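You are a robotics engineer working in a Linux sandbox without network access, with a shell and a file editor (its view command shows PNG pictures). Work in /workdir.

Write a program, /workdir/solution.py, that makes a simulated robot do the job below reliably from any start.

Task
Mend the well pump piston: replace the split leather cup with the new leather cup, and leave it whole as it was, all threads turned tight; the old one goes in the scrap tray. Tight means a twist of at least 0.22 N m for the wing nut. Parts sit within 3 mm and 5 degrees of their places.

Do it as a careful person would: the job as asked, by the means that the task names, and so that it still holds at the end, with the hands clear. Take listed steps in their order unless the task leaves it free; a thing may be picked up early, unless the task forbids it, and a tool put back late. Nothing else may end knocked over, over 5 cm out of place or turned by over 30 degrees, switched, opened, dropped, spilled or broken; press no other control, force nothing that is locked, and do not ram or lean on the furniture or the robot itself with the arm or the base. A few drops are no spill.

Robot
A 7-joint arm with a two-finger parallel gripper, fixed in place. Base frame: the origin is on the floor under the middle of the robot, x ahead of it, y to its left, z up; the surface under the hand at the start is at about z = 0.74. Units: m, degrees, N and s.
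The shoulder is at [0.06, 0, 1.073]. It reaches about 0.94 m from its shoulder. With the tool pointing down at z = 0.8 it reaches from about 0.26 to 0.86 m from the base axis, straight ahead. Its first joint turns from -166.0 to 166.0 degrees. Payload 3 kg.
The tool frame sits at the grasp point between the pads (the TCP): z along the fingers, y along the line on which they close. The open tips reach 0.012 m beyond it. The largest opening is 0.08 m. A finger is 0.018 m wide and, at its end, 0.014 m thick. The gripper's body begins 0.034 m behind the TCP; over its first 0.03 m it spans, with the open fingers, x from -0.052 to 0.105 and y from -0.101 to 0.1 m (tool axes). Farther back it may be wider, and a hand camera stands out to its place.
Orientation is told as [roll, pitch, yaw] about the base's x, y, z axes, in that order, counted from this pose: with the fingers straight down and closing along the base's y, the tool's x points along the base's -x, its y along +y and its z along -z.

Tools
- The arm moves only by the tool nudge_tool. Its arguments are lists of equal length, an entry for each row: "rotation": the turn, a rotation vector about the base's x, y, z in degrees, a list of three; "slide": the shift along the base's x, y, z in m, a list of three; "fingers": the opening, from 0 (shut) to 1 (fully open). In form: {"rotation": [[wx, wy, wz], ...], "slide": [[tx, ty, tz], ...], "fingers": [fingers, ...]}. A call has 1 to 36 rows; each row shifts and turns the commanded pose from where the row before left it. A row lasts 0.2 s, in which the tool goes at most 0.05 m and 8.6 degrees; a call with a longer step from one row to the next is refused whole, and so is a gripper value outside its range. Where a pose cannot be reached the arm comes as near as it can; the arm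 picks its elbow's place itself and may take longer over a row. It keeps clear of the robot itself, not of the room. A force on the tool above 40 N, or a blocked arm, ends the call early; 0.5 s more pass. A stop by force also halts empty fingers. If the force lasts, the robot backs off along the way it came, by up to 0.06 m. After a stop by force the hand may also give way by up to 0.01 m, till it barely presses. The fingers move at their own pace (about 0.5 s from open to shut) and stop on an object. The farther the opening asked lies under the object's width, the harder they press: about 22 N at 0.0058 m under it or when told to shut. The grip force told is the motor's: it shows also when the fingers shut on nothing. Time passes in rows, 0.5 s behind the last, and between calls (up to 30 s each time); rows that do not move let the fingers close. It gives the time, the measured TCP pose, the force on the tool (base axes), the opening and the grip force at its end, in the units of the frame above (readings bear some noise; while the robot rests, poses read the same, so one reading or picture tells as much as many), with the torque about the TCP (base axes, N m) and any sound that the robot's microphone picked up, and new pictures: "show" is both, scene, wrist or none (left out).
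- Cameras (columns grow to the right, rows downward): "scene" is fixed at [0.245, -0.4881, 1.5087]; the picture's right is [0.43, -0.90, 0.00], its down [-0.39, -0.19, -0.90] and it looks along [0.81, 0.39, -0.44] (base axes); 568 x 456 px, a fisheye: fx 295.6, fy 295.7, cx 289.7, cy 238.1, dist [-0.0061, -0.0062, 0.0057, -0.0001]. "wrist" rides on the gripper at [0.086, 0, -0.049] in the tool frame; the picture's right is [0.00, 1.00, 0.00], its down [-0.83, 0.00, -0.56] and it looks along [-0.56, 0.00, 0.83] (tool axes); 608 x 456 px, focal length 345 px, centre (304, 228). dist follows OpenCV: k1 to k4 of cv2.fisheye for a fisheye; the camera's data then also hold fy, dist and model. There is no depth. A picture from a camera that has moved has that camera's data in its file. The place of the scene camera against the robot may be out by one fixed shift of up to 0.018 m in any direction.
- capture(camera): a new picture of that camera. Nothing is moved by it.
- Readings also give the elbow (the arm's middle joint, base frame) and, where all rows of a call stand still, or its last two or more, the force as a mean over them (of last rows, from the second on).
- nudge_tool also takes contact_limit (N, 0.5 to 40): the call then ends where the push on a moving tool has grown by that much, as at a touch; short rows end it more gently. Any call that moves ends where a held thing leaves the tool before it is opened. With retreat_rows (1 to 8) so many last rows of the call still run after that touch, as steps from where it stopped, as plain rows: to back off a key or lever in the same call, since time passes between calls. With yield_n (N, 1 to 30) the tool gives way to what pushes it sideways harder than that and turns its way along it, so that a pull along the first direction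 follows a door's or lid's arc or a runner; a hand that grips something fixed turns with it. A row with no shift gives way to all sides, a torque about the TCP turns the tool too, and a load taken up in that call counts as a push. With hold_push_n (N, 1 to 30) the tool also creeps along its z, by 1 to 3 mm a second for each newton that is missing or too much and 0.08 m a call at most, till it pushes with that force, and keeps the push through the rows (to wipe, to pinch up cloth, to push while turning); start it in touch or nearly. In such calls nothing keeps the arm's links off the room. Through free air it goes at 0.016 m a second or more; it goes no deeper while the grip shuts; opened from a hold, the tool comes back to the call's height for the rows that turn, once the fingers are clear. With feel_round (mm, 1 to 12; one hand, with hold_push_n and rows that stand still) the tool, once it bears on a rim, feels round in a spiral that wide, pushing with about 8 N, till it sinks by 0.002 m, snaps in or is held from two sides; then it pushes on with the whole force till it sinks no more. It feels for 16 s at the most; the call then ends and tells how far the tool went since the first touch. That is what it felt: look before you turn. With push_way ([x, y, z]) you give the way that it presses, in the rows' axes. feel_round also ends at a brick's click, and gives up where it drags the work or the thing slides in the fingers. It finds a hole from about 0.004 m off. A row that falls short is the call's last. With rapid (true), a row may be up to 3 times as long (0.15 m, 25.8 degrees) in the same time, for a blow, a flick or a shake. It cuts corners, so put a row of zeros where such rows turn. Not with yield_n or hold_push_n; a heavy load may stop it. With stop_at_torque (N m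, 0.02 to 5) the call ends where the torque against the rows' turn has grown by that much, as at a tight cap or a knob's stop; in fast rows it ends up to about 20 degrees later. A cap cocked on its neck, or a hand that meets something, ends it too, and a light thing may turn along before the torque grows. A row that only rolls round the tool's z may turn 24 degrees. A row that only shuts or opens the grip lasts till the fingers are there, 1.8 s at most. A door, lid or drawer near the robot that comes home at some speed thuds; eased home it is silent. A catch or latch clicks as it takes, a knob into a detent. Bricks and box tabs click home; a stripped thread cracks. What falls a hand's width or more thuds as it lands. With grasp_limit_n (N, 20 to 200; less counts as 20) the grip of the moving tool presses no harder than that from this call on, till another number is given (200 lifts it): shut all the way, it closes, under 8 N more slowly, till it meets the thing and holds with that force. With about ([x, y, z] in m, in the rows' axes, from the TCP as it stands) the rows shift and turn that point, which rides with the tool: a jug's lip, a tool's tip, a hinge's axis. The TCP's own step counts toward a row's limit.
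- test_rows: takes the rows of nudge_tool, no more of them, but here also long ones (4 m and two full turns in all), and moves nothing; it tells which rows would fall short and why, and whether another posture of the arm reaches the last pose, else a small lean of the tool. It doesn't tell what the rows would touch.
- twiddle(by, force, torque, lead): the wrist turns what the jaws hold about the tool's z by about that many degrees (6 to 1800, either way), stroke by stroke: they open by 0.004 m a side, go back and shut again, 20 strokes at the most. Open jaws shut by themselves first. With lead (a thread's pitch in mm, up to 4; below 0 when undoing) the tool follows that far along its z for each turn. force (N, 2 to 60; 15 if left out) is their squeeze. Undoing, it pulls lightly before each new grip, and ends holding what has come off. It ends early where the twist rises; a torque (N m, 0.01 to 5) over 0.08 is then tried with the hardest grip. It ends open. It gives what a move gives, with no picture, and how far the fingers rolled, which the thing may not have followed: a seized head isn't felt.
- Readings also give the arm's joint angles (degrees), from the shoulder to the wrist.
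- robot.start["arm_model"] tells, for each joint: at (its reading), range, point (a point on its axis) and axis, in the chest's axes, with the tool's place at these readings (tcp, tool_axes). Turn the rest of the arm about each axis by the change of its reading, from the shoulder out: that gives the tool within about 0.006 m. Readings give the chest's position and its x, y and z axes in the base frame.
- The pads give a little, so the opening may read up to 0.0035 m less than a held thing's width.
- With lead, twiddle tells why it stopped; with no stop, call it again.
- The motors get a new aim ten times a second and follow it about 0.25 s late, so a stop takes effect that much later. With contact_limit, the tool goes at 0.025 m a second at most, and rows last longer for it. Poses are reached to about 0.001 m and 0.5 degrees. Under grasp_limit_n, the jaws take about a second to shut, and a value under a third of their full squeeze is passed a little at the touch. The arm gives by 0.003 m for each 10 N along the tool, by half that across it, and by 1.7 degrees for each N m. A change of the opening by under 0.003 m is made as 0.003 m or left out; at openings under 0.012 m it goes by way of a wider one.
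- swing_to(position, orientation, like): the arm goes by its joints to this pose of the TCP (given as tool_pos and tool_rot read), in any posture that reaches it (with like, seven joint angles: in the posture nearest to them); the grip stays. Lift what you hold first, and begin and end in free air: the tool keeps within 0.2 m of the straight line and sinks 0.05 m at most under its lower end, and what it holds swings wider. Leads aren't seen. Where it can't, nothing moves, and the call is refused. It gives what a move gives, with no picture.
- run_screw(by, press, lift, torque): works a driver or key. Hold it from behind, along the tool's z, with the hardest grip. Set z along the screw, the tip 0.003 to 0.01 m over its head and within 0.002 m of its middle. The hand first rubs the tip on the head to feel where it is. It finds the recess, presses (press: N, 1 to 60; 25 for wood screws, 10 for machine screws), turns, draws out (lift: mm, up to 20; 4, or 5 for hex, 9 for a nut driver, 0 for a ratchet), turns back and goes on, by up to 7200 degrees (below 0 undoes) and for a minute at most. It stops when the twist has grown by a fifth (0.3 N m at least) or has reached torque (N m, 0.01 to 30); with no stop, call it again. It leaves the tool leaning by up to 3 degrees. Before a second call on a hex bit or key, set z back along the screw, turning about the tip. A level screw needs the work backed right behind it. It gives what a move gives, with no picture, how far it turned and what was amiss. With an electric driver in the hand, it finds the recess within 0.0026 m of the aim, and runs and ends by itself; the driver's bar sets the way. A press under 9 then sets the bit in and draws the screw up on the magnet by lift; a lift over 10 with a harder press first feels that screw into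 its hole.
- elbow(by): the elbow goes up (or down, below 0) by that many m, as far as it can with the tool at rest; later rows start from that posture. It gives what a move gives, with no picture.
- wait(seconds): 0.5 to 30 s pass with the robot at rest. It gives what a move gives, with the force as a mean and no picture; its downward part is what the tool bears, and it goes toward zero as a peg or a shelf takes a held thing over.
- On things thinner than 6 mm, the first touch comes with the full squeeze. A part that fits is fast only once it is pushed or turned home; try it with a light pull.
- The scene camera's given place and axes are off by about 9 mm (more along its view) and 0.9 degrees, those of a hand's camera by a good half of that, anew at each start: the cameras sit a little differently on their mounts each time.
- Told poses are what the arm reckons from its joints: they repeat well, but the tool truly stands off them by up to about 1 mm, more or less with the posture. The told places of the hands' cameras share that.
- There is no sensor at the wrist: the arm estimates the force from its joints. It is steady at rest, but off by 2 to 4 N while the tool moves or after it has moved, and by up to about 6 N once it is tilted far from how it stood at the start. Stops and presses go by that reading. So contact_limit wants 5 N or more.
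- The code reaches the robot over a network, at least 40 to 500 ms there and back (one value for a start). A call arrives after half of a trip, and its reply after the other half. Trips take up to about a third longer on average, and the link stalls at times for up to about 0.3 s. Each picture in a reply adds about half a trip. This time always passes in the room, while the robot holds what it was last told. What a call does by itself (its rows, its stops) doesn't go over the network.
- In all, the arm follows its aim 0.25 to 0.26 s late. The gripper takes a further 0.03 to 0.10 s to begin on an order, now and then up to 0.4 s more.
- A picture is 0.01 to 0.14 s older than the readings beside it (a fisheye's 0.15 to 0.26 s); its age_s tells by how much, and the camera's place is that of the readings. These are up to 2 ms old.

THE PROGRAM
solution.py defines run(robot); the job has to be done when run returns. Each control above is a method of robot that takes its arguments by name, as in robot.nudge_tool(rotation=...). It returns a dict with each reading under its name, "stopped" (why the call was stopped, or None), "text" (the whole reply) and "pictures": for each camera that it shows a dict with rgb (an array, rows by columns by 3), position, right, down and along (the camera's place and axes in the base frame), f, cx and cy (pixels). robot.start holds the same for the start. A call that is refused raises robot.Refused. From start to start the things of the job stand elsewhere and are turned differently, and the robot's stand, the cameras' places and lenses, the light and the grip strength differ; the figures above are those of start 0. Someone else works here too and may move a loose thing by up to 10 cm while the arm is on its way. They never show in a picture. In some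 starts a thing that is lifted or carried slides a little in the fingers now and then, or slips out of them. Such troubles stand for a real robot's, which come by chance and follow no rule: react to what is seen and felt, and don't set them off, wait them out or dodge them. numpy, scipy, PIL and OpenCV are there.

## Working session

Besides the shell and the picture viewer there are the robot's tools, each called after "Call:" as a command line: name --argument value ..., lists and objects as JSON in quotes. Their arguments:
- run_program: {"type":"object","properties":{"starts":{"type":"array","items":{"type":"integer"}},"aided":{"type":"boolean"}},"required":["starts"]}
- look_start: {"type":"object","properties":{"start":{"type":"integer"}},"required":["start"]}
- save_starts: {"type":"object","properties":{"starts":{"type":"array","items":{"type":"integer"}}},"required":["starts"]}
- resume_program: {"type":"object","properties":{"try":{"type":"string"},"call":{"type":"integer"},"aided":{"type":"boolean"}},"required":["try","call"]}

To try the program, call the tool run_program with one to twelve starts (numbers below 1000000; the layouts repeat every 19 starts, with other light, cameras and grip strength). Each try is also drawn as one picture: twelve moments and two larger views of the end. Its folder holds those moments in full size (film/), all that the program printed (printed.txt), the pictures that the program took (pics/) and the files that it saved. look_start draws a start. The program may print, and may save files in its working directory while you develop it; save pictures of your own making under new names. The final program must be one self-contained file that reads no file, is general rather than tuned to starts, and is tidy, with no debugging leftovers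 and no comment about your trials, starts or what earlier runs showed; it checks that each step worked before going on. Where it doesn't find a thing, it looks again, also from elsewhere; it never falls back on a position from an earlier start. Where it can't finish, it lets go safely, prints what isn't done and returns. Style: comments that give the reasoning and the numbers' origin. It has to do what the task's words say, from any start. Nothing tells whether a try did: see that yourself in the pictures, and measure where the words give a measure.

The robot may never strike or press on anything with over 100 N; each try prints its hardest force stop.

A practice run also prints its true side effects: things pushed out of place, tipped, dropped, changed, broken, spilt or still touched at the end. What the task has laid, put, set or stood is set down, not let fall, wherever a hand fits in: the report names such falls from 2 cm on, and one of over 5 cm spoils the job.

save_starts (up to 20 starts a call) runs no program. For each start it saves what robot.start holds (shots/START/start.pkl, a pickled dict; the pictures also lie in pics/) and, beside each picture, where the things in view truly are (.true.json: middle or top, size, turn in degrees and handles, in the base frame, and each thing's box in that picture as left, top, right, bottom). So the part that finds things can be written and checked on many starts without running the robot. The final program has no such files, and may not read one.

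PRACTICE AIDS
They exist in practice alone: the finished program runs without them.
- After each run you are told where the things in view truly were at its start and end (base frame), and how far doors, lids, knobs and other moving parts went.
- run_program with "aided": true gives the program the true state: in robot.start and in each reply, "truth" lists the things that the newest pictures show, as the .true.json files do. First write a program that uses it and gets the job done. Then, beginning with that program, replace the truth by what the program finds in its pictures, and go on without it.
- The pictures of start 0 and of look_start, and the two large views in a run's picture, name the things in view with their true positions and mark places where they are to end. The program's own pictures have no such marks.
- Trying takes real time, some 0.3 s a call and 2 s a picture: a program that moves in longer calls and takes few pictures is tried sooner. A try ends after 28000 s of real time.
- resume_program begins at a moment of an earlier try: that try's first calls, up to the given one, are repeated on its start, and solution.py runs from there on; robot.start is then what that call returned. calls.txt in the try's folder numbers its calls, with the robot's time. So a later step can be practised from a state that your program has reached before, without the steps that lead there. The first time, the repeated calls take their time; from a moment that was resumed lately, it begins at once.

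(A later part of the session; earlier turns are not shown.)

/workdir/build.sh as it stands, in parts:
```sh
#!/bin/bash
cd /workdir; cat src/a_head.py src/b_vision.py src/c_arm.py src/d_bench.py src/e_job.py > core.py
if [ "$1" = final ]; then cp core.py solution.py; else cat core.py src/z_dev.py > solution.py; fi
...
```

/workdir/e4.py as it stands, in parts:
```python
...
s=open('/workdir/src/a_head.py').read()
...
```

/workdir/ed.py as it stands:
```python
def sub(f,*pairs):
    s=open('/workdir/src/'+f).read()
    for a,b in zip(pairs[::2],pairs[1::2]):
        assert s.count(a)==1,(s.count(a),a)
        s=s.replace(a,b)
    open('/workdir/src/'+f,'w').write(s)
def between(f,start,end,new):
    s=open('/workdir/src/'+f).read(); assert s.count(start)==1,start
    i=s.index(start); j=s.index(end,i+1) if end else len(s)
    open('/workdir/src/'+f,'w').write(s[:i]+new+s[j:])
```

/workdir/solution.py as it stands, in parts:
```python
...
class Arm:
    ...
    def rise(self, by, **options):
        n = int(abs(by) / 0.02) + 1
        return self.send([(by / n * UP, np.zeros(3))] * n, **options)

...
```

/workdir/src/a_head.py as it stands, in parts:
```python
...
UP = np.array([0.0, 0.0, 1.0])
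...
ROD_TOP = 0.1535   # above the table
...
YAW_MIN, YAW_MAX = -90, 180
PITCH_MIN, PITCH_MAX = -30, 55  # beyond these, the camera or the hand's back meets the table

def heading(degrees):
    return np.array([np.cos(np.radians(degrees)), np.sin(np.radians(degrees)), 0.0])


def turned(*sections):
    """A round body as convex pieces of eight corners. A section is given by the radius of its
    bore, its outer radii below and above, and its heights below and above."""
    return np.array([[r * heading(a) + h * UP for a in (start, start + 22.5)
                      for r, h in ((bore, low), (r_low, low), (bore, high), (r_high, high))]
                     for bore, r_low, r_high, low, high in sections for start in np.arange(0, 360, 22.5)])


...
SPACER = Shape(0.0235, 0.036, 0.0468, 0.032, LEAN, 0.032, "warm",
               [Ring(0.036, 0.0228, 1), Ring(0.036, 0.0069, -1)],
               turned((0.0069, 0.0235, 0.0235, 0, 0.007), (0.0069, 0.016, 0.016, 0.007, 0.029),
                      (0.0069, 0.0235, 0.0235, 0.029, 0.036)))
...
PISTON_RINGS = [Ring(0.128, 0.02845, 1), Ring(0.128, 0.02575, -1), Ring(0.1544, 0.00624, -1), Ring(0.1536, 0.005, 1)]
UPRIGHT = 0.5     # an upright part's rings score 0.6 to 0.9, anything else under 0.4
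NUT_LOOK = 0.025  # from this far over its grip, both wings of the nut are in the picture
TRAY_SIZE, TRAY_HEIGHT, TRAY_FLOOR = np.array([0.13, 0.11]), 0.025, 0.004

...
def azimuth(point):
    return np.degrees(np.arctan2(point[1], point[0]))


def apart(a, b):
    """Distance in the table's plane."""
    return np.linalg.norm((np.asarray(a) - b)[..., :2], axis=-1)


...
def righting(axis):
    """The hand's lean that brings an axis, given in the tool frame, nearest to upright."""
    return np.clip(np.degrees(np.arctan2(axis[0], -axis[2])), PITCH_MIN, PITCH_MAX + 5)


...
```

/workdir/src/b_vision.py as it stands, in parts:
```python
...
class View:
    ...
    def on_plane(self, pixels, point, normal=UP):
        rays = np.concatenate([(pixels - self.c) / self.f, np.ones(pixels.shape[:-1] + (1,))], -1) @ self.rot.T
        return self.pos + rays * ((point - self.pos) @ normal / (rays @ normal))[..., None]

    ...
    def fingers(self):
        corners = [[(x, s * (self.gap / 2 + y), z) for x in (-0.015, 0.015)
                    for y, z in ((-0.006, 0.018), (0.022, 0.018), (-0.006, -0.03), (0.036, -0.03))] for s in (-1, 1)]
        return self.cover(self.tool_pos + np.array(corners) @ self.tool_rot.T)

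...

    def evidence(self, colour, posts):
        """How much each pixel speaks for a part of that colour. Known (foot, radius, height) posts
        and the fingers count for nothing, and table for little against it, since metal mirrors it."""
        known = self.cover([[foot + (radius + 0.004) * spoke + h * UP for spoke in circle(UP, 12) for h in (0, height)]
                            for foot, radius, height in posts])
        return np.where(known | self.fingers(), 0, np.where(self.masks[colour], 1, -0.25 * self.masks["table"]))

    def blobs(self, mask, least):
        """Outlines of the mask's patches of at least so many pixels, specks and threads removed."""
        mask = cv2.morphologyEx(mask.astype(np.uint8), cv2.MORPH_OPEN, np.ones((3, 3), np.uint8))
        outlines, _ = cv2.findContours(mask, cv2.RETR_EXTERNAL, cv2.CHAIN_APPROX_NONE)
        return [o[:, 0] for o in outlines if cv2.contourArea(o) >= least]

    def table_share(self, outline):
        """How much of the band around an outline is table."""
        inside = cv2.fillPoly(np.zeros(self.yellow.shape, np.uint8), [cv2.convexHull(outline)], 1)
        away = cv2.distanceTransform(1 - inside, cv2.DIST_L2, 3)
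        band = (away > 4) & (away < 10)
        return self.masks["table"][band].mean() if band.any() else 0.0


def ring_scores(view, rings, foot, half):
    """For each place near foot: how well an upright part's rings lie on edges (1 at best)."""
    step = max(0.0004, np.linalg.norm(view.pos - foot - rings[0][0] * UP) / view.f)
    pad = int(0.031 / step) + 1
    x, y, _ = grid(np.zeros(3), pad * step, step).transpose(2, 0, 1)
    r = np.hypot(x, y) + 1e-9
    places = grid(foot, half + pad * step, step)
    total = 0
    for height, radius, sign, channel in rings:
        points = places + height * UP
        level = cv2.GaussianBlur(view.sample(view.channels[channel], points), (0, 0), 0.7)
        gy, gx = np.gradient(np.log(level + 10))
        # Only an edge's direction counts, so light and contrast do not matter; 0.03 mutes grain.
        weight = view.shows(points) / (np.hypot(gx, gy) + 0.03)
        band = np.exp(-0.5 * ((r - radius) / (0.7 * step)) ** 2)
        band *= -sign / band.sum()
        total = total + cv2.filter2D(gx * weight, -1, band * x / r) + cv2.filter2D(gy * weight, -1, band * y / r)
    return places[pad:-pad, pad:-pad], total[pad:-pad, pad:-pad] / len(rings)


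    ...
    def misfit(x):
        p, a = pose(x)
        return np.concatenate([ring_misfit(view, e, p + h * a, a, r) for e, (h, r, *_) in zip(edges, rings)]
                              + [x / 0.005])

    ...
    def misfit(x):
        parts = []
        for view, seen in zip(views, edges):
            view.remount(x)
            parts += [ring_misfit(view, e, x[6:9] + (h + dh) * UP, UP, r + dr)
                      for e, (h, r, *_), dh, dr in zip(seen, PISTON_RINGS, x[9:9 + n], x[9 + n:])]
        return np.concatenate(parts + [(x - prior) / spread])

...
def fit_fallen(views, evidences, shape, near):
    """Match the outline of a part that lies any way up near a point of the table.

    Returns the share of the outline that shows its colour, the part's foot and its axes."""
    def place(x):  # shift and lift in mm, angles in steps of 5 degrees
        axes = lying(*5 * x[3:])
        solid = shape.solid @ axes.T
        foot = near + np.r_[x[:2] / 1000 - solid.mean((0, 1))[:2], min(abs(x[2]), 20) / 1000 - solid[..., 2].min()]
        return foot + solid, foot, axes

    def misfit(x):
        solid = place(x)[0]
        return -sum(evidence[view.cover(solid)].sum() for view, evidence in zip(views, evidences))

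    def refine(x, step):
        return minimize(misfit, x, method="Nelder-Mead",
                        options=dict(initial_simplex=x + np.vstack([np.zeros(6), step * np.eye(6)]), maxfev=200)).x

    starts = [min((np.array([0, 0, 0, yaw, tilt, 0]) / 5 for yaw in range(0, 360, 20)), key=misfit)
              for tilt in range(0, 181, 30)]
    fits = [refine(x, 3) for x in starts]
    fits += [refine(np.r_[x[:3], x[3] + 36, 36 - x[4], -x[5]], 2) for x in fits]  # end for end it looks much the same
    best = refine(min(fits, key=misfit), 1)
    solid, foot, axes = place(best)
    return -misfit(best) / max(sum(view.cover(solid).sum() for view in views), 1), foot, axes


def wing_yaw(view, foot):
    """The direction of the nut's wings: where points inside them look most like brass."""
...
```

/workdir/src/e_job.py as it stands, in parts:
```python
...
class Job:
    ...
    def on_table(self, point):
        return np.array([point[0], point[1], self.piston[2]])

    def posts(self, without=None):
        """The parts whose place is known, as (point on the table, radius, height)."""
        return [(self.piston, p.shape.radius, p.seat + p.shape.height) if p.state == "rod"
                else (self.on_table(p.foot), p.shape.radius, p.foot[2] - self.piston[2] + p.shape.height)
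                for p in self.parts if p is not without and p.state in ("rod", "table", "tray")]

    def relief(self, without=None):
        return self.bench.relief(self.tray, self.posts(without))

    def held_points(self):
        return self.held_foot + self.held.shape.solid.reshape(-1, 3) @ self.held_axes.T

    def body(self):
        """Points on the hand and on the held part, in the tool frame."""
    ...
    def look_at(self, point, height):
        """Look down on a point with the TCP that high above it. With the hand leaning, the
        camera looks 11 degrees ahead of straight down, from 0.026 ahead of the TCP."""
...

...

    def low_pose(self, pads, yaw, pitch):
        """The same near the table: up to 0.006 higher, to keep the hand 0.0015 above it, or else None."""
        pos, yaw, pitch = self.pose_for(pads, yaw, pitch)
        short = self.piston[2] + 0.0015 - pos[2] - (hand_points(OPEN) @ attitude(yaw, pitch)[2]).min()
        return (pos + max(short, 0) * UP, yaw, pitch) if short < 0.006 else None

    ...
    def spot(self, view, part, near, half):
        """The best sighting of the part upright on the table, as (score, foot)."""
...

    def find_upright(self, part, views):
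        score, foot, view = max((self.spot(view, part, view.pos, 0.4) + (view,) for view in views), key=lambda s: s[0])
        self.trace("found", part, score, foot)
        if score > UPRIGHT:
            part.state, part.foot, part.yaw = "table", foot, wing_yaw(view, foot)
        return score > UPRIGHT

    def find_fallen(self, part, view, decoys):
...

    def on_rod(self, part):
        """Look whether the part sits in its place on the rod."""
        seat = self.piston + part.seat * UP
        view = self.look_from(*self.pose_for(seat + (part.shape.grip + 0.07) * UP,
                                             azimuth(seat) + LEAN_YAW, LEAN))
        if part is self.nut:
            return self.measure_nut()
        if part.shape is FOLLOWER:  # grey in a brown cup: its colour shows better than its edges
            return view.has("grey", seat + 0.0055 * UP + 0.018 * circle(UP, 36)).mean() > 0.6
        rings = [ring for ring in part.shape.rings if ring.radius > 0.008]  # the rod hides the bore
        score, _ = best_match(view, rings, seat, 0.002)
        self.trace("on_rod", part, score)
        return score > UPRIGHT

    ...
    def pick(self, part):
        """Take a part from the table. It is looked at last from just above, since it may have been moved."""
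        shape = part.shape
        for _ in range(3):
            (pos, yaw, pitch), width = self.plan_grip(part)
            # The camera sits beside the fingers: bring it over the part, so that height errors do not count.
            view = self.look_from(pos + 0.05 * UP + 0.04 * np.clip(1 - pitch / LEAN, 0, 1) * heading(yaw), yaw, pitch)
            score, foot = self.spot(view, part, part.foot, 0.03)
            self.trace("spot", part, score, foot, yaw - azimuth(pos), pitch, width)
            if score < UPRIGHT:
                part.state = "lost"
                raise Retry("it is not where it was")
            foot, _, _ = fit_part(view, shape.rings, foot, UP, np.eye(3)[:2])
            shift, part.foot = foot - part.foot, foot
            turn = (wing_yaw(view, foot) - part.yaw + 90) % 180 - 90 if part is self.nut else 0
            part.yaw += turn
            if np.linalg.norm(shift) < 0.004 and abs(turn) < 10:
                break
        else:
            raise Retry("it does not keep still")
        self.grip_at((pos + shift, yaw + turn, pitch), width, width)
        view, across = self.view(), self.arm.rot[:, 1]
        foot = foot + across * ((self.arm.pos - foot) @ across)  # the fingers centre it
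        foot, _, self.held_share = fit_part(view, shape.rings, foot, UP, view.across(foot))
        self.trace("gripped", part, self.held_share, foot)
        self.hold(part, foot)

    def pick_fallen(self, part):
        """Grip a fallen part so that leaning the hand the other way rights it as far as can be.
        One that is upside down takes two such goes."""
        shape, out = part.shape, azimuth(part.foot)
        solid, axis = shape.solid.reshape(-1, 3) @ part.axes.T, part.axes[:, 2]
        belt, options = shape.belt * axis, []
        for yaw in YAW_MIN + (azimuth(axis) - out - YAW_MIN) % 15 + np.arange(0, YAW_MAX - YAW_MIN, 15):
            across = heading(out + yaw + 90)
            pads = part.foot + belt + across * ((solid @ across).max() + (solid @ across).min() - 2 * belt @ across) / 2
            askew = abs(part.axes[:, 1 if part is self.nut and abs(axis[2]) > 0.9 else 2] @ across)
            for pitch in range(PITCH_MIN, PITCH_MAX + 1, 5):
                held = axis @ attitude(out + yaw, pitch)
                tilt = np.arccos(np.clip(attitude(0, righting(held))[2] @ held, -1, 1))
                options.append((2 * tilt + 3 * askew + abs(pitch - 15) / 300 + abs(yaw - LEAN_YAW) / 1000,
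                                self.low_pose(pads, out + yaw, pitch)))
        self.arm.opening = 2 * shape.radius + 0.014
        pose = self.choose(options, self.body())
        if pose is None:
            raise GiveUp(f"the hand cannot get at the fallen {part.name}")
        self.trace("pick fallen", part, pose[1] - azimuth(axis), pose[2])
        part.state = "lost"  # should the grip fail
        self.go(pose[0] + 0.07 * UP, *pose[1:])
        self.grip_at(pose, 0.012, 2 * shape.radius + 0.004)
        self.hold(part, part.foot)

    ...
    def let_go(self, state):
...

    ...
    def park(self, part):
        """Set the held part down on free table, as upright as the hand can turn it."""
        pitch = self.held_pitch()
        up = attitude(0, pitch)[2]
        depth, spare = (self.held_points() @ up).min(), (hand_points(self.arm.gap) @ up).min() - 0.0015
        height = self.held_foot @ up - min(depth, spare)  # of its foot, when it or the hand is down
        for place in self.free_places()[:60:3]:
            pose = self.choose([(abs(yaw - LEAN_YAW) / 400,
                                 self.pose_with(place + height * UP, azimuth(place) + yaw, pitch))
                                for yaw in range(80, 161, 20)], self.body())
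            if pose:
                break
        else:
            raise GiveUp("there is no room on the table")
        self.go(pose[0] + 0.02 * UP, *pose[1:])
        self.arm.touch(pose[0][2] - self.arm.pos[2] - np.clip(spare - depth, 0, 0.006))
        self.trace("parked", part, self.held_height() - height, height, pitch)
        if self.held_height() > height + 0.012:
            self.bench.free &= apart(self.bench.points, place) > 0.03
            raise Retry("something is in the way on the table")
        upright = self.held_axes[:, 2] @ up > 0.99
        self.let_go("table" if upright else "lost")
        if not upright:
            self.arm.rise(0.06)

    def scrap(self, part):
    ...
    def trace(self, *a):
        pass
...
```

Call:
run_program --starts '[28,29,30,31,32,33]' --aided true

```text
start 28: the program ran to its end; ended at 893 s after 360 calls; force stops 0; side effects: none; picture: runs/021_start28/film.png
truly, at the start (base frame, m): leather cup middle [0.545, 0.556, 0.749], turned -162.0 degrees; brass spacer middle [0.647, 0.477, 0.832], turned -45.0 degrees; leather cup middle [0.647, 0.477, 0.859], turned -45.0 degrees; piston follower middle [0.647, 0.477, 0.867], turned -45.0 degrees; wing nut middle [0.647, 0.477, 0.893], turned -45.0 degrees; split leather cup middle [0.647, 0.477, 0.819], turned -45.0 degrees; scrap tray top [0.832, 0.264, 0.744], turned -48.0 degrees
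truly, at the end (base frame, m): leather cup middle [0.647, 0.478, 0.819], turned -171.0 degrees; brass spacer middle [0.647, 0.477, 0.832], turned -26.0 degrees; leather cup middle [0.648, 0.477, 0.859], turned -35.0 degrees; piston follower middle [0.647, 0.477, 0.867], turned -45.0 degrees; wing nut middle [0.647, 0.477, 0.893], turned 4.0 degrees; split leather cup middle [0.836, 0.264, 0.753], turned -14.0 degrees; scrap tray top [0.832, 0.264, 0.744], turned -48.0 degrees; leaflet middle [0.861, 0.587, 0.873], turned -44.0 degrees; scrap tray middle [0.832, 0.264, 0.752], turned -48.0 degrees
fit the new cup: it slipped out of the fingers; trying again
fit the spacer: it slipped out of the fingers; trying again
fit the upper cup: it slipped out of the fingers; trying again
Done: the new cup is in, the wing nut is tight and the split cup is in the tray.

start 29: the program ran to its end; ended at 942 s after 377 calls; force stops 0; side effects: none; picture: runs/021_start29/film.png
truly, at the start (base frame, m): leather cup middle [0.472, 0.418, 0.749], turned 142.0 degrees; brass spacer middle [0.576, 0.407, 0.832], turned -45.0 degrees; leather cup middle [0.576, 0.407, 0.859], turned -45.0 degrees; piston follower middle [0.576, 0.407, 0.867], turned -45.0 degrees; wing nut middle [0.576, 0.407, 0.893], turned -45.0 degrees; split leather cup middle [0.576, 0.407, 0.819], turned -45.0 degrees; scrap tray top [0.794, 0.233, 0.744], turned -38.0 degrees
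truly, at the end (base frame, m): leather cup middle [0.576, 0.407, 0.819], turned 135.0 degrees; brass spacer middle [0.576, 0.407, 0.832], turned -43.0 degrees; leather cup middle [0.576, 0.406, 0.859], turned -46.0 degrees; piston follower middle [0.577, 0.407, 0.867], turned -42.0 degrees; wing nut middle [0.576, 0.407, 0.893], turned 9.0 degrees; split leather cup middle [0.801, 0.231, 0.753], turned -4.0 degrees; scrap tray top [0.794, 0.233, 0.744], turned -38.0 degrees; leaflet middle [0.808, 0.561, 0.873], turned -49.0 degrees; scrap tray middle [0.794, 0.233, 0.752], turned -38.0 degrees
take off the follower: it slipped out of the fingers; trying again
take off the follower: it has to be stood up first; trying again
fit the upper cup: it slipped out of the fingers; trying again
fit the follower: it slipped out of the fingers; trying again
Done: the new cup is in, the wing nut is tight and the split cup is in the tray.

start 30: the program ran to its end; ended at 499 s after 173 calls; force stops 0; side effects: none; picture: runs/021_start30/film.png
truly, at the start (base frame, m): leather cup middle [0.48, 0.233, 0.749], turned 153.0 degrees; brass spacer middle [0.576, 0.407, 0.832], turned -45.0 degrees; leather cup middle [0.576, 0.407, 0.859], turned -45.0 degrees; piston follower middle [0.576, 0.407, 0.867], turned -45.0 degrees; wing nut middle [0.576, 0.407, 0.893], turned -45.0 degrees; split leather cup middle [0.576, 0.407, 0.819], turned -45.0 degrees; scrap tray top [0.641, 0.173, 0.744], turned -41.0 degrees
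truly, at the end (base frame, m): leather cup middle [0.48, 0.233, 0.749], turned 153.0 degrees; brass spacer middle [0.576, 0.407, 0.832], turned -45.0 degrees; leather cup middle [0.576, 0.407, 0.859], turned -45.0 degrees; piston follower middle [0.576, 0.407, 0.867], turned -45.0 degrees; wing nut middle [0.375, 0.397, 0.753], turned 105.0 degrees; split leather cup middle [0.576, 0.407, 0.819], turned -45.0 degrees; leaflet middle [0.677, 0.584, 0.873], turned -61.0 degrees
take off the wing nut: it slipped out of the fingers; trying again
take off the wing nut: it has to be stood up first; trying again
take off the wing nut: it is not where it was; trying again
take off the wing nut: it is not where it was; trying again
take off the wing nut: it is not where it was; trying again
take off the wing nut: it is not where it was; trying again
take off the wing nut: it is not where it was; trying again
take off the wing nut: it is not where it was; trying again
take off the wing nut: it is not where it was; trying again
take off the wing nut: it is not where it was; trying again
take off the wing nut: it is not where it was; trying again
take off the wing nut: it is not where it was; trying again
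take off the wing nut: it is not where it was; trying again
take off the wing nut: it is not where it was; trying again
Not finished: the wing nut failed too often. Still to do: take off the wing nut, take off the follower, take off the upper cup, take off the spacer, scrap the split cup, fit the new cup, fit the spacer, fit the upper cup, fit the follower, fit the wing nut

start 31: the program ran to its end; ended at 1176 s after 433 calls; force stops 0; side effects: none; picture: runs/021_start31/film.png
truly, at the start (base frame, m): leather cup middle [0.544, 0.512, 0.749], turned 124.0 degrees; brass spacer middle [0.541, 0.371, 0.832], turned -45.0 degrees; leather cup middle [0.541, 0.371, 0.859], turned -45.0 degrees; piston follower middle [0.541, 0.371, 0.867], turned -45.0 degrees; wing nut middle [0.541, 0.371, 0.893], turned -45.0 degrees; split leather cup middle [0.541, 0.371, 0.819], turned -45.0 degrees; scrap tray top [0.687, 0.249, 0.744], turned -68.0 degrees
truly, at the end (base frame, m): leather cup middle [0.541, 0.372, 0.819], turned -158.0 degrees; brass spacer middle [0.541, 0.371, 0.832], turned -74.0 degrees; leather cup middle [0.541, 0.372, 0.859], turned -45.0 degrees; piston follower middle [0.541, 0.372, 0.867], turned -131.0 degrees; wing nut middle [0.541, 0.371, 0.893], turned 12.0 degrees; split leather cup middle [0.689, 0.25, 0.753], turned -30.0 degrees; scrap tray top [0.687, 0.249, 0.744], turned -68.0 degrees; leaflet middle [0.738, 0.558, 0.873], turned -42.0 degrees; scrap tray middle [0.687, 0.249, 0.752], turned -68.0 degrees
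take off the follower: it slipped out of the fingers; trying again
take off the follower: it has to be stood up first; trying again
take off the follower: it is not where it was; trying again
take off the follower: it has to be stood up first; trying again
fit the new cup: it slipped out of the fingers; trying again
fit the new cup: it has to be brought out first; trying again
fit the spacer: it slipped out of the fingers; trying again
fit the spacer: the fingers missed it; trying again
fit the spacer: it is not where it was; trying again
Done: the new cup is in, the wing nut is tight and the split cup is in the tray.

start 32: the program ran to its end; ended at 1000 s after 355 calls; force stops 0; side effects: none; picture: runs/021_start32/film.png
truly, at the start (base frame, m): leather cup middle [0.494, -0.43, 0.749], turned -89.0 degrees; brass spacer middle [0.442, -0.399, 0.832], turned -135.0 degrees; leather cup middle [0.442, -0.399, 0.859], turned -135.0 degrees; piston follower middle [0.442, -0.399, 0.867], turned -135.0 degrees; wing nut middle [0.442, -0.399, 0.893], turned -135.0 degrees; split leather cup middle [0.442, -0.399, 0.819], turned -135.0 degrees; scrap tray top [0.276, -0.462, 0.744], turned -99.0 degrees; scrap tray middle [0.276, -0.462, 0.752], turned -99.0 degrees
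truly, at the end (base frame, m): leather cup middle [0.442, -0.399, 0.819], turned 65.0 degrees; brass spacer middle [0.442, -0.399, 0.832], turned -135.0 degrees; leather cup middle [0.442, -0.399, 0.859], turned -135.0 degrees; piston follower middle [0.442, -0.4, 0.867], turned -84.0 degrees; wing nut middle [0.603, -0.309, 0.75], turned 178.0 degrees; split leather cup middle [0.275, -0.463, 0.753], turned 179.0 degrees; scrap tray top [0.276, -0.462, 0.744], turned -99.0 degrees; leaflet middle [0.647, -0.569, 0.873], turned -144.0 degrees
take off the follower: it slipped out of the fingers; trying again
fit the new cup: it has to be brought out first; trying again
fit the new cup: it slipped out of the fingers; trying again
fit the new cup: it has to be brought out first; trying again
fit the follower: it is not where it was; trying again
fit the wing nut: it slipped out of the fingers; trying again
fit the wing nut: it has to be stood up first; trying again
fit the wing nut: it is not where it was; trying again
fit the wing nut: it is not where it was; trying again
fit the wing nut: it is not where it was; trying again
fit the wing nut: it is not where it was; trying again
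fit the wing nut: it is not where it was; trying again
fit the wing nut: it is not where it was; trying again
fit the wing nut: it is not where it was; trying again
fit the wing nut: it is not where it was; trying again
fit the wing nut: it is not where it was; trying again
fit the wing nut: it is not where it was; trying again
fit the wing nut: it is not where it was; trying again
fit the wing nut: it is not where it was; trying again
Not finished: the wing nut failed too often. Still to do: fit the wing nut

start 33: the program ran to its end; ended at 934 s after 333 calls; force stops 0; side effects: none; picture: runs/021_start33/film.png
truly, at the start (base frame, m): leather cup middle [0.712, 0.043, 0.749], turned -130.0 degrees; brass spacer middle [0.645, 0.03, 0.832], turned -90.0 degrees; leather cup middle [0.645, 0.03, 0.859], turned -90.0 degrees; piston follower middle [0.645, 0.03, 0.867], turned -90.0 degrees; wing nut middle [0.645, 0.03, 0.893], turned -90.0 degrees; split leather cup middle [0.645, 0.03, 0.819], turned -90.0 degrees; scrap tray top [0.597, -0.159, 0.744], turned -110.0 degrees; scrap tray middle [0.597, -0.159, 0.752], turned -110.0 degrees
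truly, at the end (base frame, m): leather cup middle [0.712, 0.043, 0.749], turned -130.0 degrees; brass spacer middle [0.654, 0.229, 0.763], turned -80.0 degrees; leather cup middle [0.446, 0.009, 0.749], turned -91.0 degrees; piston follower middle [0.485, 0.15, 0.753], turned 88.0 degrees; wing nut middle [0.649, 0.259, 0.753], turned 9.0 degrees; split leather cup middle [0.645, 0.03, 0.819], turned -90.0 degrees; scrap tray top [0.597, -0.159, 0.744], turned -110.0 degrees
truly, parts that move: brown pizza box lid flap turns from 90 (shut) to 0 (open) degrees: 0 at the start, 0 to 0 on the way, 0 at the end
take off the follower: it slipped out of the fingers; trying again
take off the spacer: it slipped out of the fingers; trying again
take off the spacer: it is not where it was; trying again
take off the spacer: it is not where it was; trying again
take off the spacer: the fingers missed it; trying again
take off the spacer: it is not where it was; trying again
take off the spacer: the fingers missed it; trying again
take off the spacer: the fingers missed it; trying again
take off the spacer: the fingers missed it; trying again
take off the spacer: the fingers missed it; trying again
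take off the spacer: the fingers missed it; trying again
take off the spacer: the fingers missed it; trying again
take off the spacer: the fingers missed it; trying again
take off the spacer: the fingers missed it; trying again
take off the spacer: the fingers missed it; trying again
Not finished: the spacer failed too often. Still to do: take off the spacer, scrap the split cup, fit the new cup, fit the spacer, fit the upper cup, fit the follower, fit the wing nut
```

```bash
cd /workdir && for s in 29 30 31 32 33; do echo == $s; grep -E -A14 "INJECT" runs/021_start$s/log.txt | grep -E "fallen|found|spot|parked|INJECT|SLIDE" | sed -E 's/ t[0-9]+ / /; s/  TRUE/ T/' | cut -c1-150 | head -$([ $s = 29 ] && echo 9 || echo 19) ; done
```

```text
== 29
c119 INJECT follower step 1 d 0.023
c119 SLIDE follower [ 46.  -88.5 147.1] tilt 0 -> 117 z 0.919 gap 0.0 ['show']
c121 found follower 0.2202 [0.6287, 0.3455, 0.7404] T [0.554, 0.57, 0.757] tilt 117 yaw 22.0
c124 found follower 0.2014 [0.6444, 0.5988, 0.7404] T [0.554, 0.57, 0.757] tilt 117 yaw 22.0
c124 fallen follower 0.3781 [0.5538, 0.5679, 0.7601] 109.2 5.316 T [0.554, 0.57, 0.757] tilt 117 yaw 22.0
c125 pick fallen follower 180 -15 T [0.554, 0.57, 0.757] tilt 117 yaw 22.0
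c136 parked follower -0.0005 0.0222 60 T [0.466, 0.586, 0.769] tilt 42 yaw 63.0
c139 found follower 0.8598 [0.4481, 0.5884, 0.7404] T [0.449, 0.588, 0.753] tilt 0 yaw 56.0
c141 spot follower 0.6863 [0.4485, 0.5884, 0.7404] 120 0 0.0264 T [0.449, 0.588, 0.753] tilt 0 yaw 56.0
== 30
c117 INJECT wing nut step 0 d 0.052
c117 SLIDE wing nut [-57.5 -89.2 126.9] tilt 0 -> 90 z 0.882 gap 0.0 ['show']
c119 found wing nut 0.3363 [0.6593, 0.3556, 0.7402] T [0.435, 0.514, 0.752] tilt 90 yaw -81.0
c122 found wing nut 0.2657 [0.4627, 0.2222, 0.7402] T [0.435, 0.514, 0.752] tilt 90 yaw -81.0
c122 fallen wing nut 0.8111 [0.4338, 0.514, 0.7533] 90.12 -82.39 T [0.435, 0.514, 0.752] tilt 90 yaw -81.0
c123 pick fallen wing nut 180 -30 T [0.435, 0.514, 0.752] tilt 90 yaw -81.0
c133 SLIDE wing nut [ 1.6  2.3 -2.9] tilt 32 -> 27 z 0.778 gap 0.011 ['show', 'contact_limit']
c133 parked wing nut 0.0117 0.0062 60 T [0.372, 0.394, 0.757] tilt 27 yaw 97.0
c136 spot wing nut 0.5328 [0.3748, 0.3967, 0.7402] 54.48 0 0.0232 T [0.375, 0.397, 0.753] tilt 0 yaw 105.0
c138 spot wing nut 0.4532 [0.3743, 0.3969, 0.7402] 58.82 0 0.0232 T [0.375, 0.397, 0.753] tilt 0 yaw 105.0
c139 found wing nut 0.8856 [0.3747, 0.3972, 0.7402] T [0.375, 0.397, 0.753] tilt 0 yaw 105.0
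c141 spot wing nut 0.4531 [0.3747, 0.3964, 0.7402] 58.75 0 0.0232 T [0.375, 0.397, 0.753] tilt 0 yaw 105.0
== 31
c124 INJECT follower step 1 d 0.061
c124 SLIDE follower [ 25.4 -33.5 120.9] tilt 0 -> 180 z 0.888 gap 0.0 ['show']
c126 found follower 0.4763 [0.511, 0.3211, 0.7396] T [0.51, 0.321, 0.753] tilt 180 yaw 4.0
c129 found follower 0.3074 [0.5105, 0.3211, 0.7396] T [0.51, 0.321, 0.753] tilt 180 yaw 4.0
c129 fallen follower 0.3208 [0.5151, 0.4016, 0.7599] 16.77 -166 T [0.51, 0.321, 0.753] tilt 180 yaw 4.0
c132 found follower 0.4465 [0.5109, 0.3212, 0.7396] T [0.51, 0.321, 0.753] tilt 180 yaw 4.0
c132 fallen follower 0.8269 [0.5086, 0.3217, 0.7742] 5.269 -151.7 T [0.51, 0.321, 0.753] tilt 180 yaw 4.0
c133 pick fallen follower 30 55 T [0.51, 0.321, 0.753] tilt 180 yaw 4.0
c140 SLIDE follower [0.8 0.3 0.6] tilt 175 -> 179 z 0.766 gap 0.0455 ['show', 'contact_limit']
c140 parked follower 0.0105 0.0115 50.42 T [0.421, 0.211, 0.753] tilt 179 yaw -50.0
c143 spot follower 0 None 120 0 0.0264 T [0.38, 0.238, 0.808] tilt 130 yaw -58.0
c144 found follower 0.2536 [0.3894, 0.2298, 0.7396] T [0.384, 0.234, 0.757] tilt 117 yaw -66.0
c218 INJECT new cup step 5 d 0.093
c221 found new cup 0.8178 [0.546, 0.4769, 0.7396] T [0.546, 0.477, 0.749] tilt 0 yaw 118.0
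c223 spot new cup 0.788 [0.5468, 0.4777, 0.7396] 10 0 0.056 T [0.546, 0.477, 0.749] tilt 0 yaw 118.0
c233 parked new cup -0.0003 0 0 T [0.422, 0.612, 0.749] tilt 0 yaw -137.0
c236 spot new cup 0.8294 [0.4223, 0.6118, 0.7396] 119.9 45 0.056 T [0.422, 0.612, 0.749] tilt 0 yaw -137.0
c251 spot spacer 0.8416 [0.522, 0.1504, 0.7396] 119.8 45 0.0468 T [0.521, 0.151, 0.758] tilt 0 yaw -63.0
c259 INJECT spacer step 6 d 0.102
== 32
c121 INJECT follower step 1 d 0.043
c121 SLIDE follower [ -18.8 -107.4  132. ] tilt 0 -> 0 z 0.901 gap 0.0 ['show']
c123 found follower 0.8049 [0.6002, -0.2857, 0.7402] T [0.601, -0.286, 0.753] tilt 0 yaw -139.0
c125 spot follower 0.7317 [0.601, -0.2865, 0.7402] 120 0 0.0264 T [0.601, -0.286, 0.753] tilt 0 yaw -139.0
c134 parked follower -0.0006 0 -0.1 T [0.602, -0.279, 0.753] tilt 0 yaw -138.0
c148 parked upper cup 0.0003 0.0002 45.3 T [0.563, -0.159, 0.749] tilt 0 yaw -108.0
c157 parked spacer -0.0006 0.0001 45.2 T [0.302, -0.659, 0.758] tilt 0 yaw -178.0
c173 SLIDE split cup [-0.2  0.3  0.2] tilt 1 -> 20 z 0.801 gap 0.0558 ['show']
c178 spot new cup 0.8432 [0.4935, -0.4311, 0.7402] -19.98 15 0.056 T [0.494, -0.43, 0.749] tilt 0 yaw -89.0
c202 INJECT new cup step 5 d 0.068
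c205 found new cup 0.8368 [0.554, -0.3241, 0.7402] T [0.555, -0.324, 0.749] tilt 0 yaw 58.0
c207 spot new cup 0.7857 [0.5544, -0.3241, 0.7402] 100 0 0.056 T [0.555, -0.324, 0.749] tilt 0 yaw 58.0
c217 parked new cup -0.0006 0 -0.2 T [0.702, -0.199, 0.749] tilt 0 yaw 92.0
c220 spot new cup 0.8206 [0.7021, -0.1992, 0.7402] 119.9 45 0.056 T [0.702, -0.199, 0.749] tilt 0 yaw 92.0
c237 spot spacer 0.8485 [0.3019, -0.6597, 0.7402] 99.83 45 0.0468 T [0.303, -0.659, 0.758] tilt 0 yaw -178.0
c291 INJECT wing nut step 9 d 0.066
c294 found wing nut 0.4875 [0.3871, -0.2325, 0.7402] T [0.391, -0.226, 0.75] tilt 127 yaw -15.0
c297 found wing nut 0.4621 [0.3883, -0.2319, 0.7402] T [0.391, -0.226, 0.75] tilt 127 yaw -15.0
c297 fallen wing nut 0.7986 [0.3906, -0.2245, 0.7505] 127.4 165.2 T [0.391, -0.226, 0.75] tilt 127 yaw -15.0
== 33
c129 INJECT follower step 1 d 0.046
c129 SLIDE follower [107.6 -67.8 132.1] tilt 0 -> 0 z 0.901 gap 0.0 ['show']
c131 found follower 0.8406 [0.6973, 0.1252, 0.7406] T [0.698, 0.125, 0.753] tilt 0 yaw 50.0
c133 spot follower 0.6236 [0.6981, 0.1252, 0.7406] 90 0 0.0264 T [0.698, 0.125, 0.753] tilt 0 yaw 50.0
c141 parked follower -0.0005 0.0001 0 T [0.485, 0.15, 0.753] tilt 0 yaw 88.0
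c150 parked upper cup 0.0001 0.0001 45 T [0.446, 0.009, 0.749] tilt 0 yaw -91.0
c157 INJECT spacer step 3 d 0.053
c157 SLIDE spacer [-124.3 -100.    55. ] tilt 0 -> 90 z 0.906 gap 0.0 ['show']
c159 found spacer 0.4098 [0.4623, 0.0267, 0.7406] T [0.654, 0.229, 0.763] tilt 90 yaw -80.0
c162 found spacer 0.4792 [0.7053, 0.0801, 0.7406] T [0.654, 0.229, 0.763] tilt 90 yaw -80.0
c162 fallen spacer 0.0585 [0.6518, 0.2412, 0.7665] 23.9 -63.81 T [0.654, 0.229, 0.763] tilt 90 yaw -80.0
c163 found spacer 0.4081 [0.69, 0.0521, 0.7406] T [0.654, 0.229, 0.763] tilt 90 yaw -80.0
c166 found spacer 0.5094 [0.4317, 0.0455, 0.7406] T [0.654, 0.229, 0.763] tilt 90 yaw -80.0
c168 spot spacer 0 None 109.7 45 0.0468 T [0.654, 0.229, 0.763] tilt 90 yaw -80.0
c169 found spacer 0 None T [0.654, 0.229, 0.763] tilt 90 yaw -80.0
c172 found spacer 0.4285 [0.4338, 0.0435, 0.7406] T [0.654, 0.229, 0.763] tilt 90 yaw -80.0
c172 fallen spacer 0.3355 [0.2916, 0.0954, 0.789] 111.4 -5.324 T [0.654, 0.229, 0.763] tilt 90 yaw -80.0
c173 found spacer 0.368 [0.6556, 0.209, 0.7406] T [0.654, 0.229, 0.763] tilt 90 yaw -80.0
c176 found spacer 0.4875 [0.4293, 0.0467, 0.7406] T [0.654, 0.229, 0.763] tilt 90 yaw -80.0
```

```bash
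cd /workdir && grep -A16 "c297 t.* fallen" runs/021_start32/log.txt | sed -E 's/ t[0-9]+ / /; s/  TRUE/ T/' | cut -c1-150 | head -9;  grep -A12 "c176 " runs/021_start33/log.txt | sed -E 's/ t[0-9]+ / /; s/  TRUE/ T/' | cut -c1-150; python dev.py 4 0.5 021_start30:138 021_start31:130,131,143 021_start32:320,321 021_start33:159,160,161,162,166,200
```

```text
c297 fallen wing nut 0.7986 [0.3906, -0.2245, 0.7505] 127.4 165.2 T [0.391, -0.226, 0.75] tilt 127 yaw -15.0
c298 pick fallen wing nut -180 -10 T [0.391, -0.226, 0.75] tilt 127 yaw -15.0
c308 >> fit the wing nut: it has to be stood up first; trying again
c311 SLIDE wing nut [-0.2  0.4  0.5] tilt 70 -> 55 z 0.788 gap 0.0518 ['show']
c312 parked wing nut -0.0003 0.0124 60 T [0.603, -0.291, 0.758] tilt 55 yaw -175.0
c315 found wing nut 0.5909 [0.6025, -0.3004, 0.7402] T [0.603, -0.309, 0.75] tilt 127 yaw 178.0
c317 spot wing nut 0.2305 [0.5933, -0.3096, 0.7402] 14.91 0 0.0232 T [0.603, -0.309, 0.75] tilt 127 yaw 178.0
c317 >> fit the wing nut: it is not where it was; trying again
c318 found wing nut 0.5215 [0.6028, -0.3013, 0.7402] T [0.603, -0.309, 0.75] tilt 127 yaw 178.0
c176 found spacer 0.4875 [0.4293, 0.0467, 0.7406] T [0.654, 0.229, 0.763] tilt 90 yaw -80.0
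c176 fallen spacer 0.326 [0.2827, 0.1322, 0.7887] 70.07 161.2 T [0.654, 0.229, 0.763] tilt 90 yaw -80.0
c179 found spacer 0.5294 [0.7055, 0.081, 0.7406] T [0.654, 0.229, 0.763] tilt 90 yaw -80.0
c181 spot spacer 0 None 79.83 45 0.0468 T [0.654, 0.229, 0.763] tilt 90 yaw -80.0
c181 >> take off the spacer: it is not where it was; trying again
c182 found spacer 0 None T [0.654, 0.229, 0.763] tilt 90 yaw -80.0
c183 found spacer 0 None T [0.654, 0.229, 0.763] tilt 90 yaw -80.0
c186 found spacer 0 None T [0.654, 0.229, 0.763] tilt 90 yaw -80.0
c186 fallen spacer 0.9353 [0.3009, -0.1663, 0.7894] 114.8 8.962 T [0.654, 0.229, 0.763] tilt 90 yaw -80.0
c187 pick fallen spacer -0 35 T [0.654, 0.229, 0.763] tilt 90 yaw -80.0
c194 >> take off the spacer: the fingers missed it; trying again
c195 found spacer 0 None T [0.654, 0.229, 0.763] tilt 90 yaw -80.0
c196 found spacer 0 None T [0.654, 0.229, 0.763] tilt 90 yaw -80.0
c197 found spacer 0 None T [0.654, 0.229, 0.763] tilt 90 yaw -80.0
```

View /workdir/a.png

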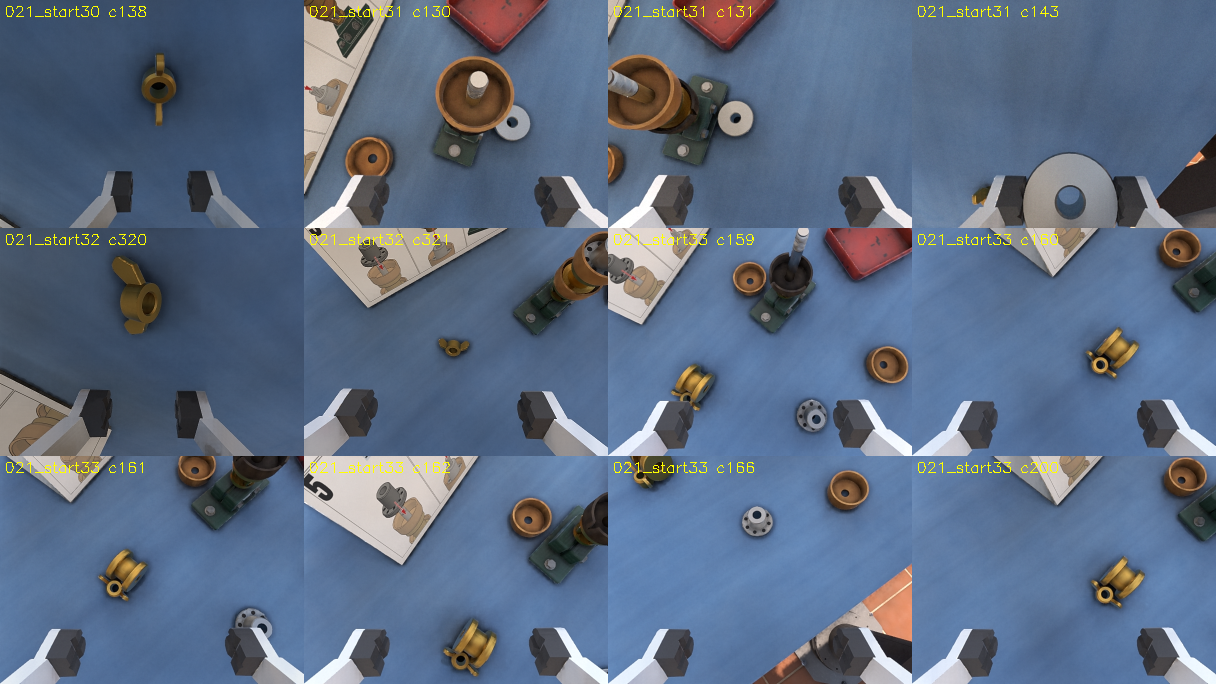

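```bash
cd /workdir && cat runs/0{17,21}_*/log.txt | grep -E " nut wing" | awk '{print $6}' | sort -n | awk '{a[NR]=$1} END{print NR,a[1],a[2],a[3],a[10],a[int(NR/10)],a[int(NR/2)]}'; cat runs/0{17,21}_*/log.txt | grep -E " on_rod" | sed -E 's/.*on_rod ([a-z ]+) ([0-9.]+).*/\2/' | sort -n | tr '\n' ' ' | cut -c1-200; echo; cat runs/0{17,21}_*/log.txt | grep -E " hold wing" | cut -d' ' -f6-10 | tr '\n' '|'
cat > e7.py <<'EOF'
from ed import *
sub('a_head.py',"UPRIGHT = 0.5     # an upright part's rings score 0.6 to 0.9, anything else under 0.4\n",'',
'PITCH_MIN, PITCH_MAX + 5)','PITCH_MIN, PITCH_MAX)','PITCH_MIN, PITCH_MAX = -30, 55','PITCH_MIN, PITCH_MAX = -30, 65')
between('b_vision.py','''    def evidence(self''','''    def blobs(self''','''    def evidence(self, colour, known):
        """How much each pixel speaks for a part of that colour. The pieces of known things and
        the fingers count for nothing, and table for little against it, since metal mirrors it."""
        known = cv2.dilate(self.cover(known).astype(np.uint8), np.ones((9, 9), np.uint8)) > 0
        return np.where(known | self.fingers(), 0, np.where(self.masks[colour], 1, -0.25 * self.masks["table"]))

''')
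between('b_vision.py','''    def table_share(self''','''def ring_scores''','''    def table_share(self, outline):
        """How much of the band around an outline is table."""
        inside = cv2.fillPoly(np.zeros(self.yellow.shape, np.uint8), [cv2.convexHull(outline)], 1)
        return band_mean(self.masks["table"], inside > 0)


def band_mean(image, inside):
    """The mean of a picture from 4 to 12 pixels outside a patch."""
    away = cv2.distanceTransform((~inside).astype(np.uint8), cv2.DIST_L2, 3)
    band = (away > 4) & (away < 12)
    return image[band].mean() if band.any() else 0.0


''')
sub('b_vision.py','''    Returns the share of the outline that shows its colour, the part's foot and its axes."""''',
'''    Returns how much more of its colour shows inside the outline than around it, its foot and its axes."""''',
'''        solid = place(x)[0]
        return -sum(evidence[view.cover(solid)].sum() for view, evidence in zip(views, evidences))
''','''        solid = place(x)[0]  # it may lie on the stand, but the table is likelier
        return (abs(x[2]) / 100 - 1) * sum(evidence[view.cover(solid)].sum() for view, evidence in zip(views, evidences))
''','''np.r_[x[:3], x[3] + 36''','''np.r_[x[:2], 0, x[3] + 36''',
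'''    best = refine(min(fits, key=misfit), 1)
    solid, foot, axes = place(best)
    return -misfit(best) / max(sum(view.cover(solid).sum() for view in views), 1), foot, axes
''','''    solid, foot, axes = place(refine(min(fits, key=misfit), 1))
    covers = [view.cover(solid) for view in views]
    contrast = [(evidence[cover] > 0).sum() / max(cover.sum(), 1) - 2 * band_mean(evidence > 0, cover)
                for evidence, cover in zip(evidences, covers)]
    return np.mean(contrast), foot, axes
''')
between('e_job.py','''    def find_upright(self''','''    def on_rod(self''','''    def find_upright(self, part, views, near=None):
        """From high up, an upright part's rings score over 0.75, and anything else under 0.6."""
        sightings = [self.spot(view, part, *((view.pos, 0.4) if near is None else (near, 0.06))) + (view,)
                     for view in views]
        score, foot, view = max(sightings, key=lambda s: s[0])
        self.trace("found", part, score, foot)
        if score > 0.65:
            part.state, part.foot, part.yaw = "table", foot, wing_yaw(view, foot)
        return score > 0.65

    def find_fallen(self, part, view, decoys):
        """Look from three sides at each unexplained patch of the part's colour on the table."""
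        def evidence(view):
            known = [self.piston + PISTON_SOLID]
            known += [self.piston + p.seat * UP + p.shape.solid for p in self.parts if p.state == "rod"]
            known += [p.foot + p.shape.solid @ p.axes.T for p in self.parts if p.state in ("table", "tray")]
            return view.evidence(shape.colour, np.vstack(known))

        shape = part.shape
        for other in self.parts:  # it may have knocked against them
            if other.state == "table":
                self.find_upright(other, [view], other.foot)
        for outline in view.blobs(evidence(view) > 0, 120):
            points = view.on_plane(outline.astype(float), self.piston + 0.015 * UP)
            near = self.on_table(points.mean(0))
            if (not 0.01 < apart(points, near).max() < 0.05 or not 0.3 < apart(near, 0) < 0.9
                    or view.table_share(outline) < 0.25 or any(apart(near, decoy) < 0.03 for decoy in decoys)):
                continue
            views = [self.look_at(near + 0.06 * heading(azimuth(near) + way), 0.16) for way in (60, 180, 300)]
            if self.find_upright(part, views):
                return True
            contrast, foot, axes = fit_fallen(views, [evidence(v) for v in views], shape, near)
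            self.trace("fallen", part, contrast, foot + axes[:, 2] * shape.height / 2, np.degrees(np.arccos(axes[2, 2])), azimuth(axes[:, 0]))
            if shape is SPACER and axes[2, 2] < 0:  # it is the same at both ends
                foot, axes = foot + shape.height * axes[:, 2], axes * [1, -1, -1]
            if contrast > 0.3:
                part.state, part.foot, part.axes = "fallen", foot, axes
                return True
            decoys.append(near)
        return False

''')
sub('a_head.py','TRAY_SIZE, TRAY_HEIGHT','''# What stays on the stand: the piston's cage with the seat on top, and the rod.
PISTON_SOLID = turned((0, 0.025, 0.025, 0, 0.071), (0, 0.006, 0.006, 0.071, ROD_TOP))
TRAY_SIZE, TRAY_HEIGHT''')
sub('e_job.py','''        return score > UPRIGHT
''','''        return score > 0.45  # about 0.8 if it is there, and 0.2 if not
''','''            if score < UPRIGHT:
''','''            if score < 0.35:  # from so near, nothing else scores over 0.3
''','''    def low_pose(self, pads, yaw, pitch):
        """The same near the table: up to 0.006 higher, to keep the hand 0.0015 above it, or else None."""''',
'''    def low_pose(self, pads, yaw, pitch, leeway=0.006):
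        """The same near the table: higher by up to leeway, to keep the hand 0.0015 above it, or else None."""''',
'if short < 0.006 else None','if short < leeway else None',
'''self.low_pose(pads, out + yaw, pitch)))''','''self.low_pose(pads, out + yaw, pitch, 0.01)))''',
'''        upright = self.held_axes[:, 2] @ up > 0.99
        self.let_go("table" if upright else "lost")
        if not upright:
            self.arm.rise(0.06)
''','''        self.let_go("table" if self.held_axes[:, 2] @ up > 0.99 else "lost")
        self.arm.rise(0.05)
''')
between('e_job.py','''    def posts(self''','''    def held_points''','''    def relief(self, without=None):
        posts = [(self.piston, p.shape.radius, p.seat + p.shape.height) if p.state == "rod"
                 else (p.foot, p.shape.radius, p.foot[2] - self.piston[2] + p.shape.height)
                 for p in self.parts if p is not without and p.state in ("rod", "table", "tray")]
        return self.bench.relief(self.tray, posts)

''')
EOF
python e7.py; ./build.sh; cat src/x_inj.py >> solution.py
```

```text
401 0.2708 0.5139 0.5347 0.5486 0.5833 0.8333
0.0268 0.0657 0.099 0.137 0.1429 0.7474 0.7706 0.7719 0.7817 0.7879 0.7889 0.7896 0.7898 0.7915 0.795 0.7975 0.8003 0.8012 0.8024 0.804 0.8095 0.8101 0.812 0.8135 0.8149 0.8158 0.8189 0.8205 0.8229 0.

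0.8403 0.7986 [-0.1, 0.1, -0.1]|0.7292 0.7569 [0.1, 0.1, 0.1]|0.75 0.75 [-0.1, 0.0, -0.1]|0.6875 0.7361 [0.1, -0.0, 0.1]|0.75 0.7708 [-0.1, 0.1, -0.1]|0.7361 0.8542 [-0.1, 0.1, -0.2]|0.7986 0.7569 [-0.0, -0.0, -0.0]|0.75 0.7292 [-0.0, -0.0, -0.0]|0.7639 0.7361 [0.1, 0.1, 0.1]|0.7708 0.6667 [-0.3, 0.1, -0.4]|0.6875 0.7292 [0.1, -0.0, 0.1]|0.6875 0.7431 [0.1, -0.0, 0.1]|0.7917 0.7569 [-0.0, 0.0, -0.0]|0.7361 0.7569 [0.0, 0.1, 0.0]|
```

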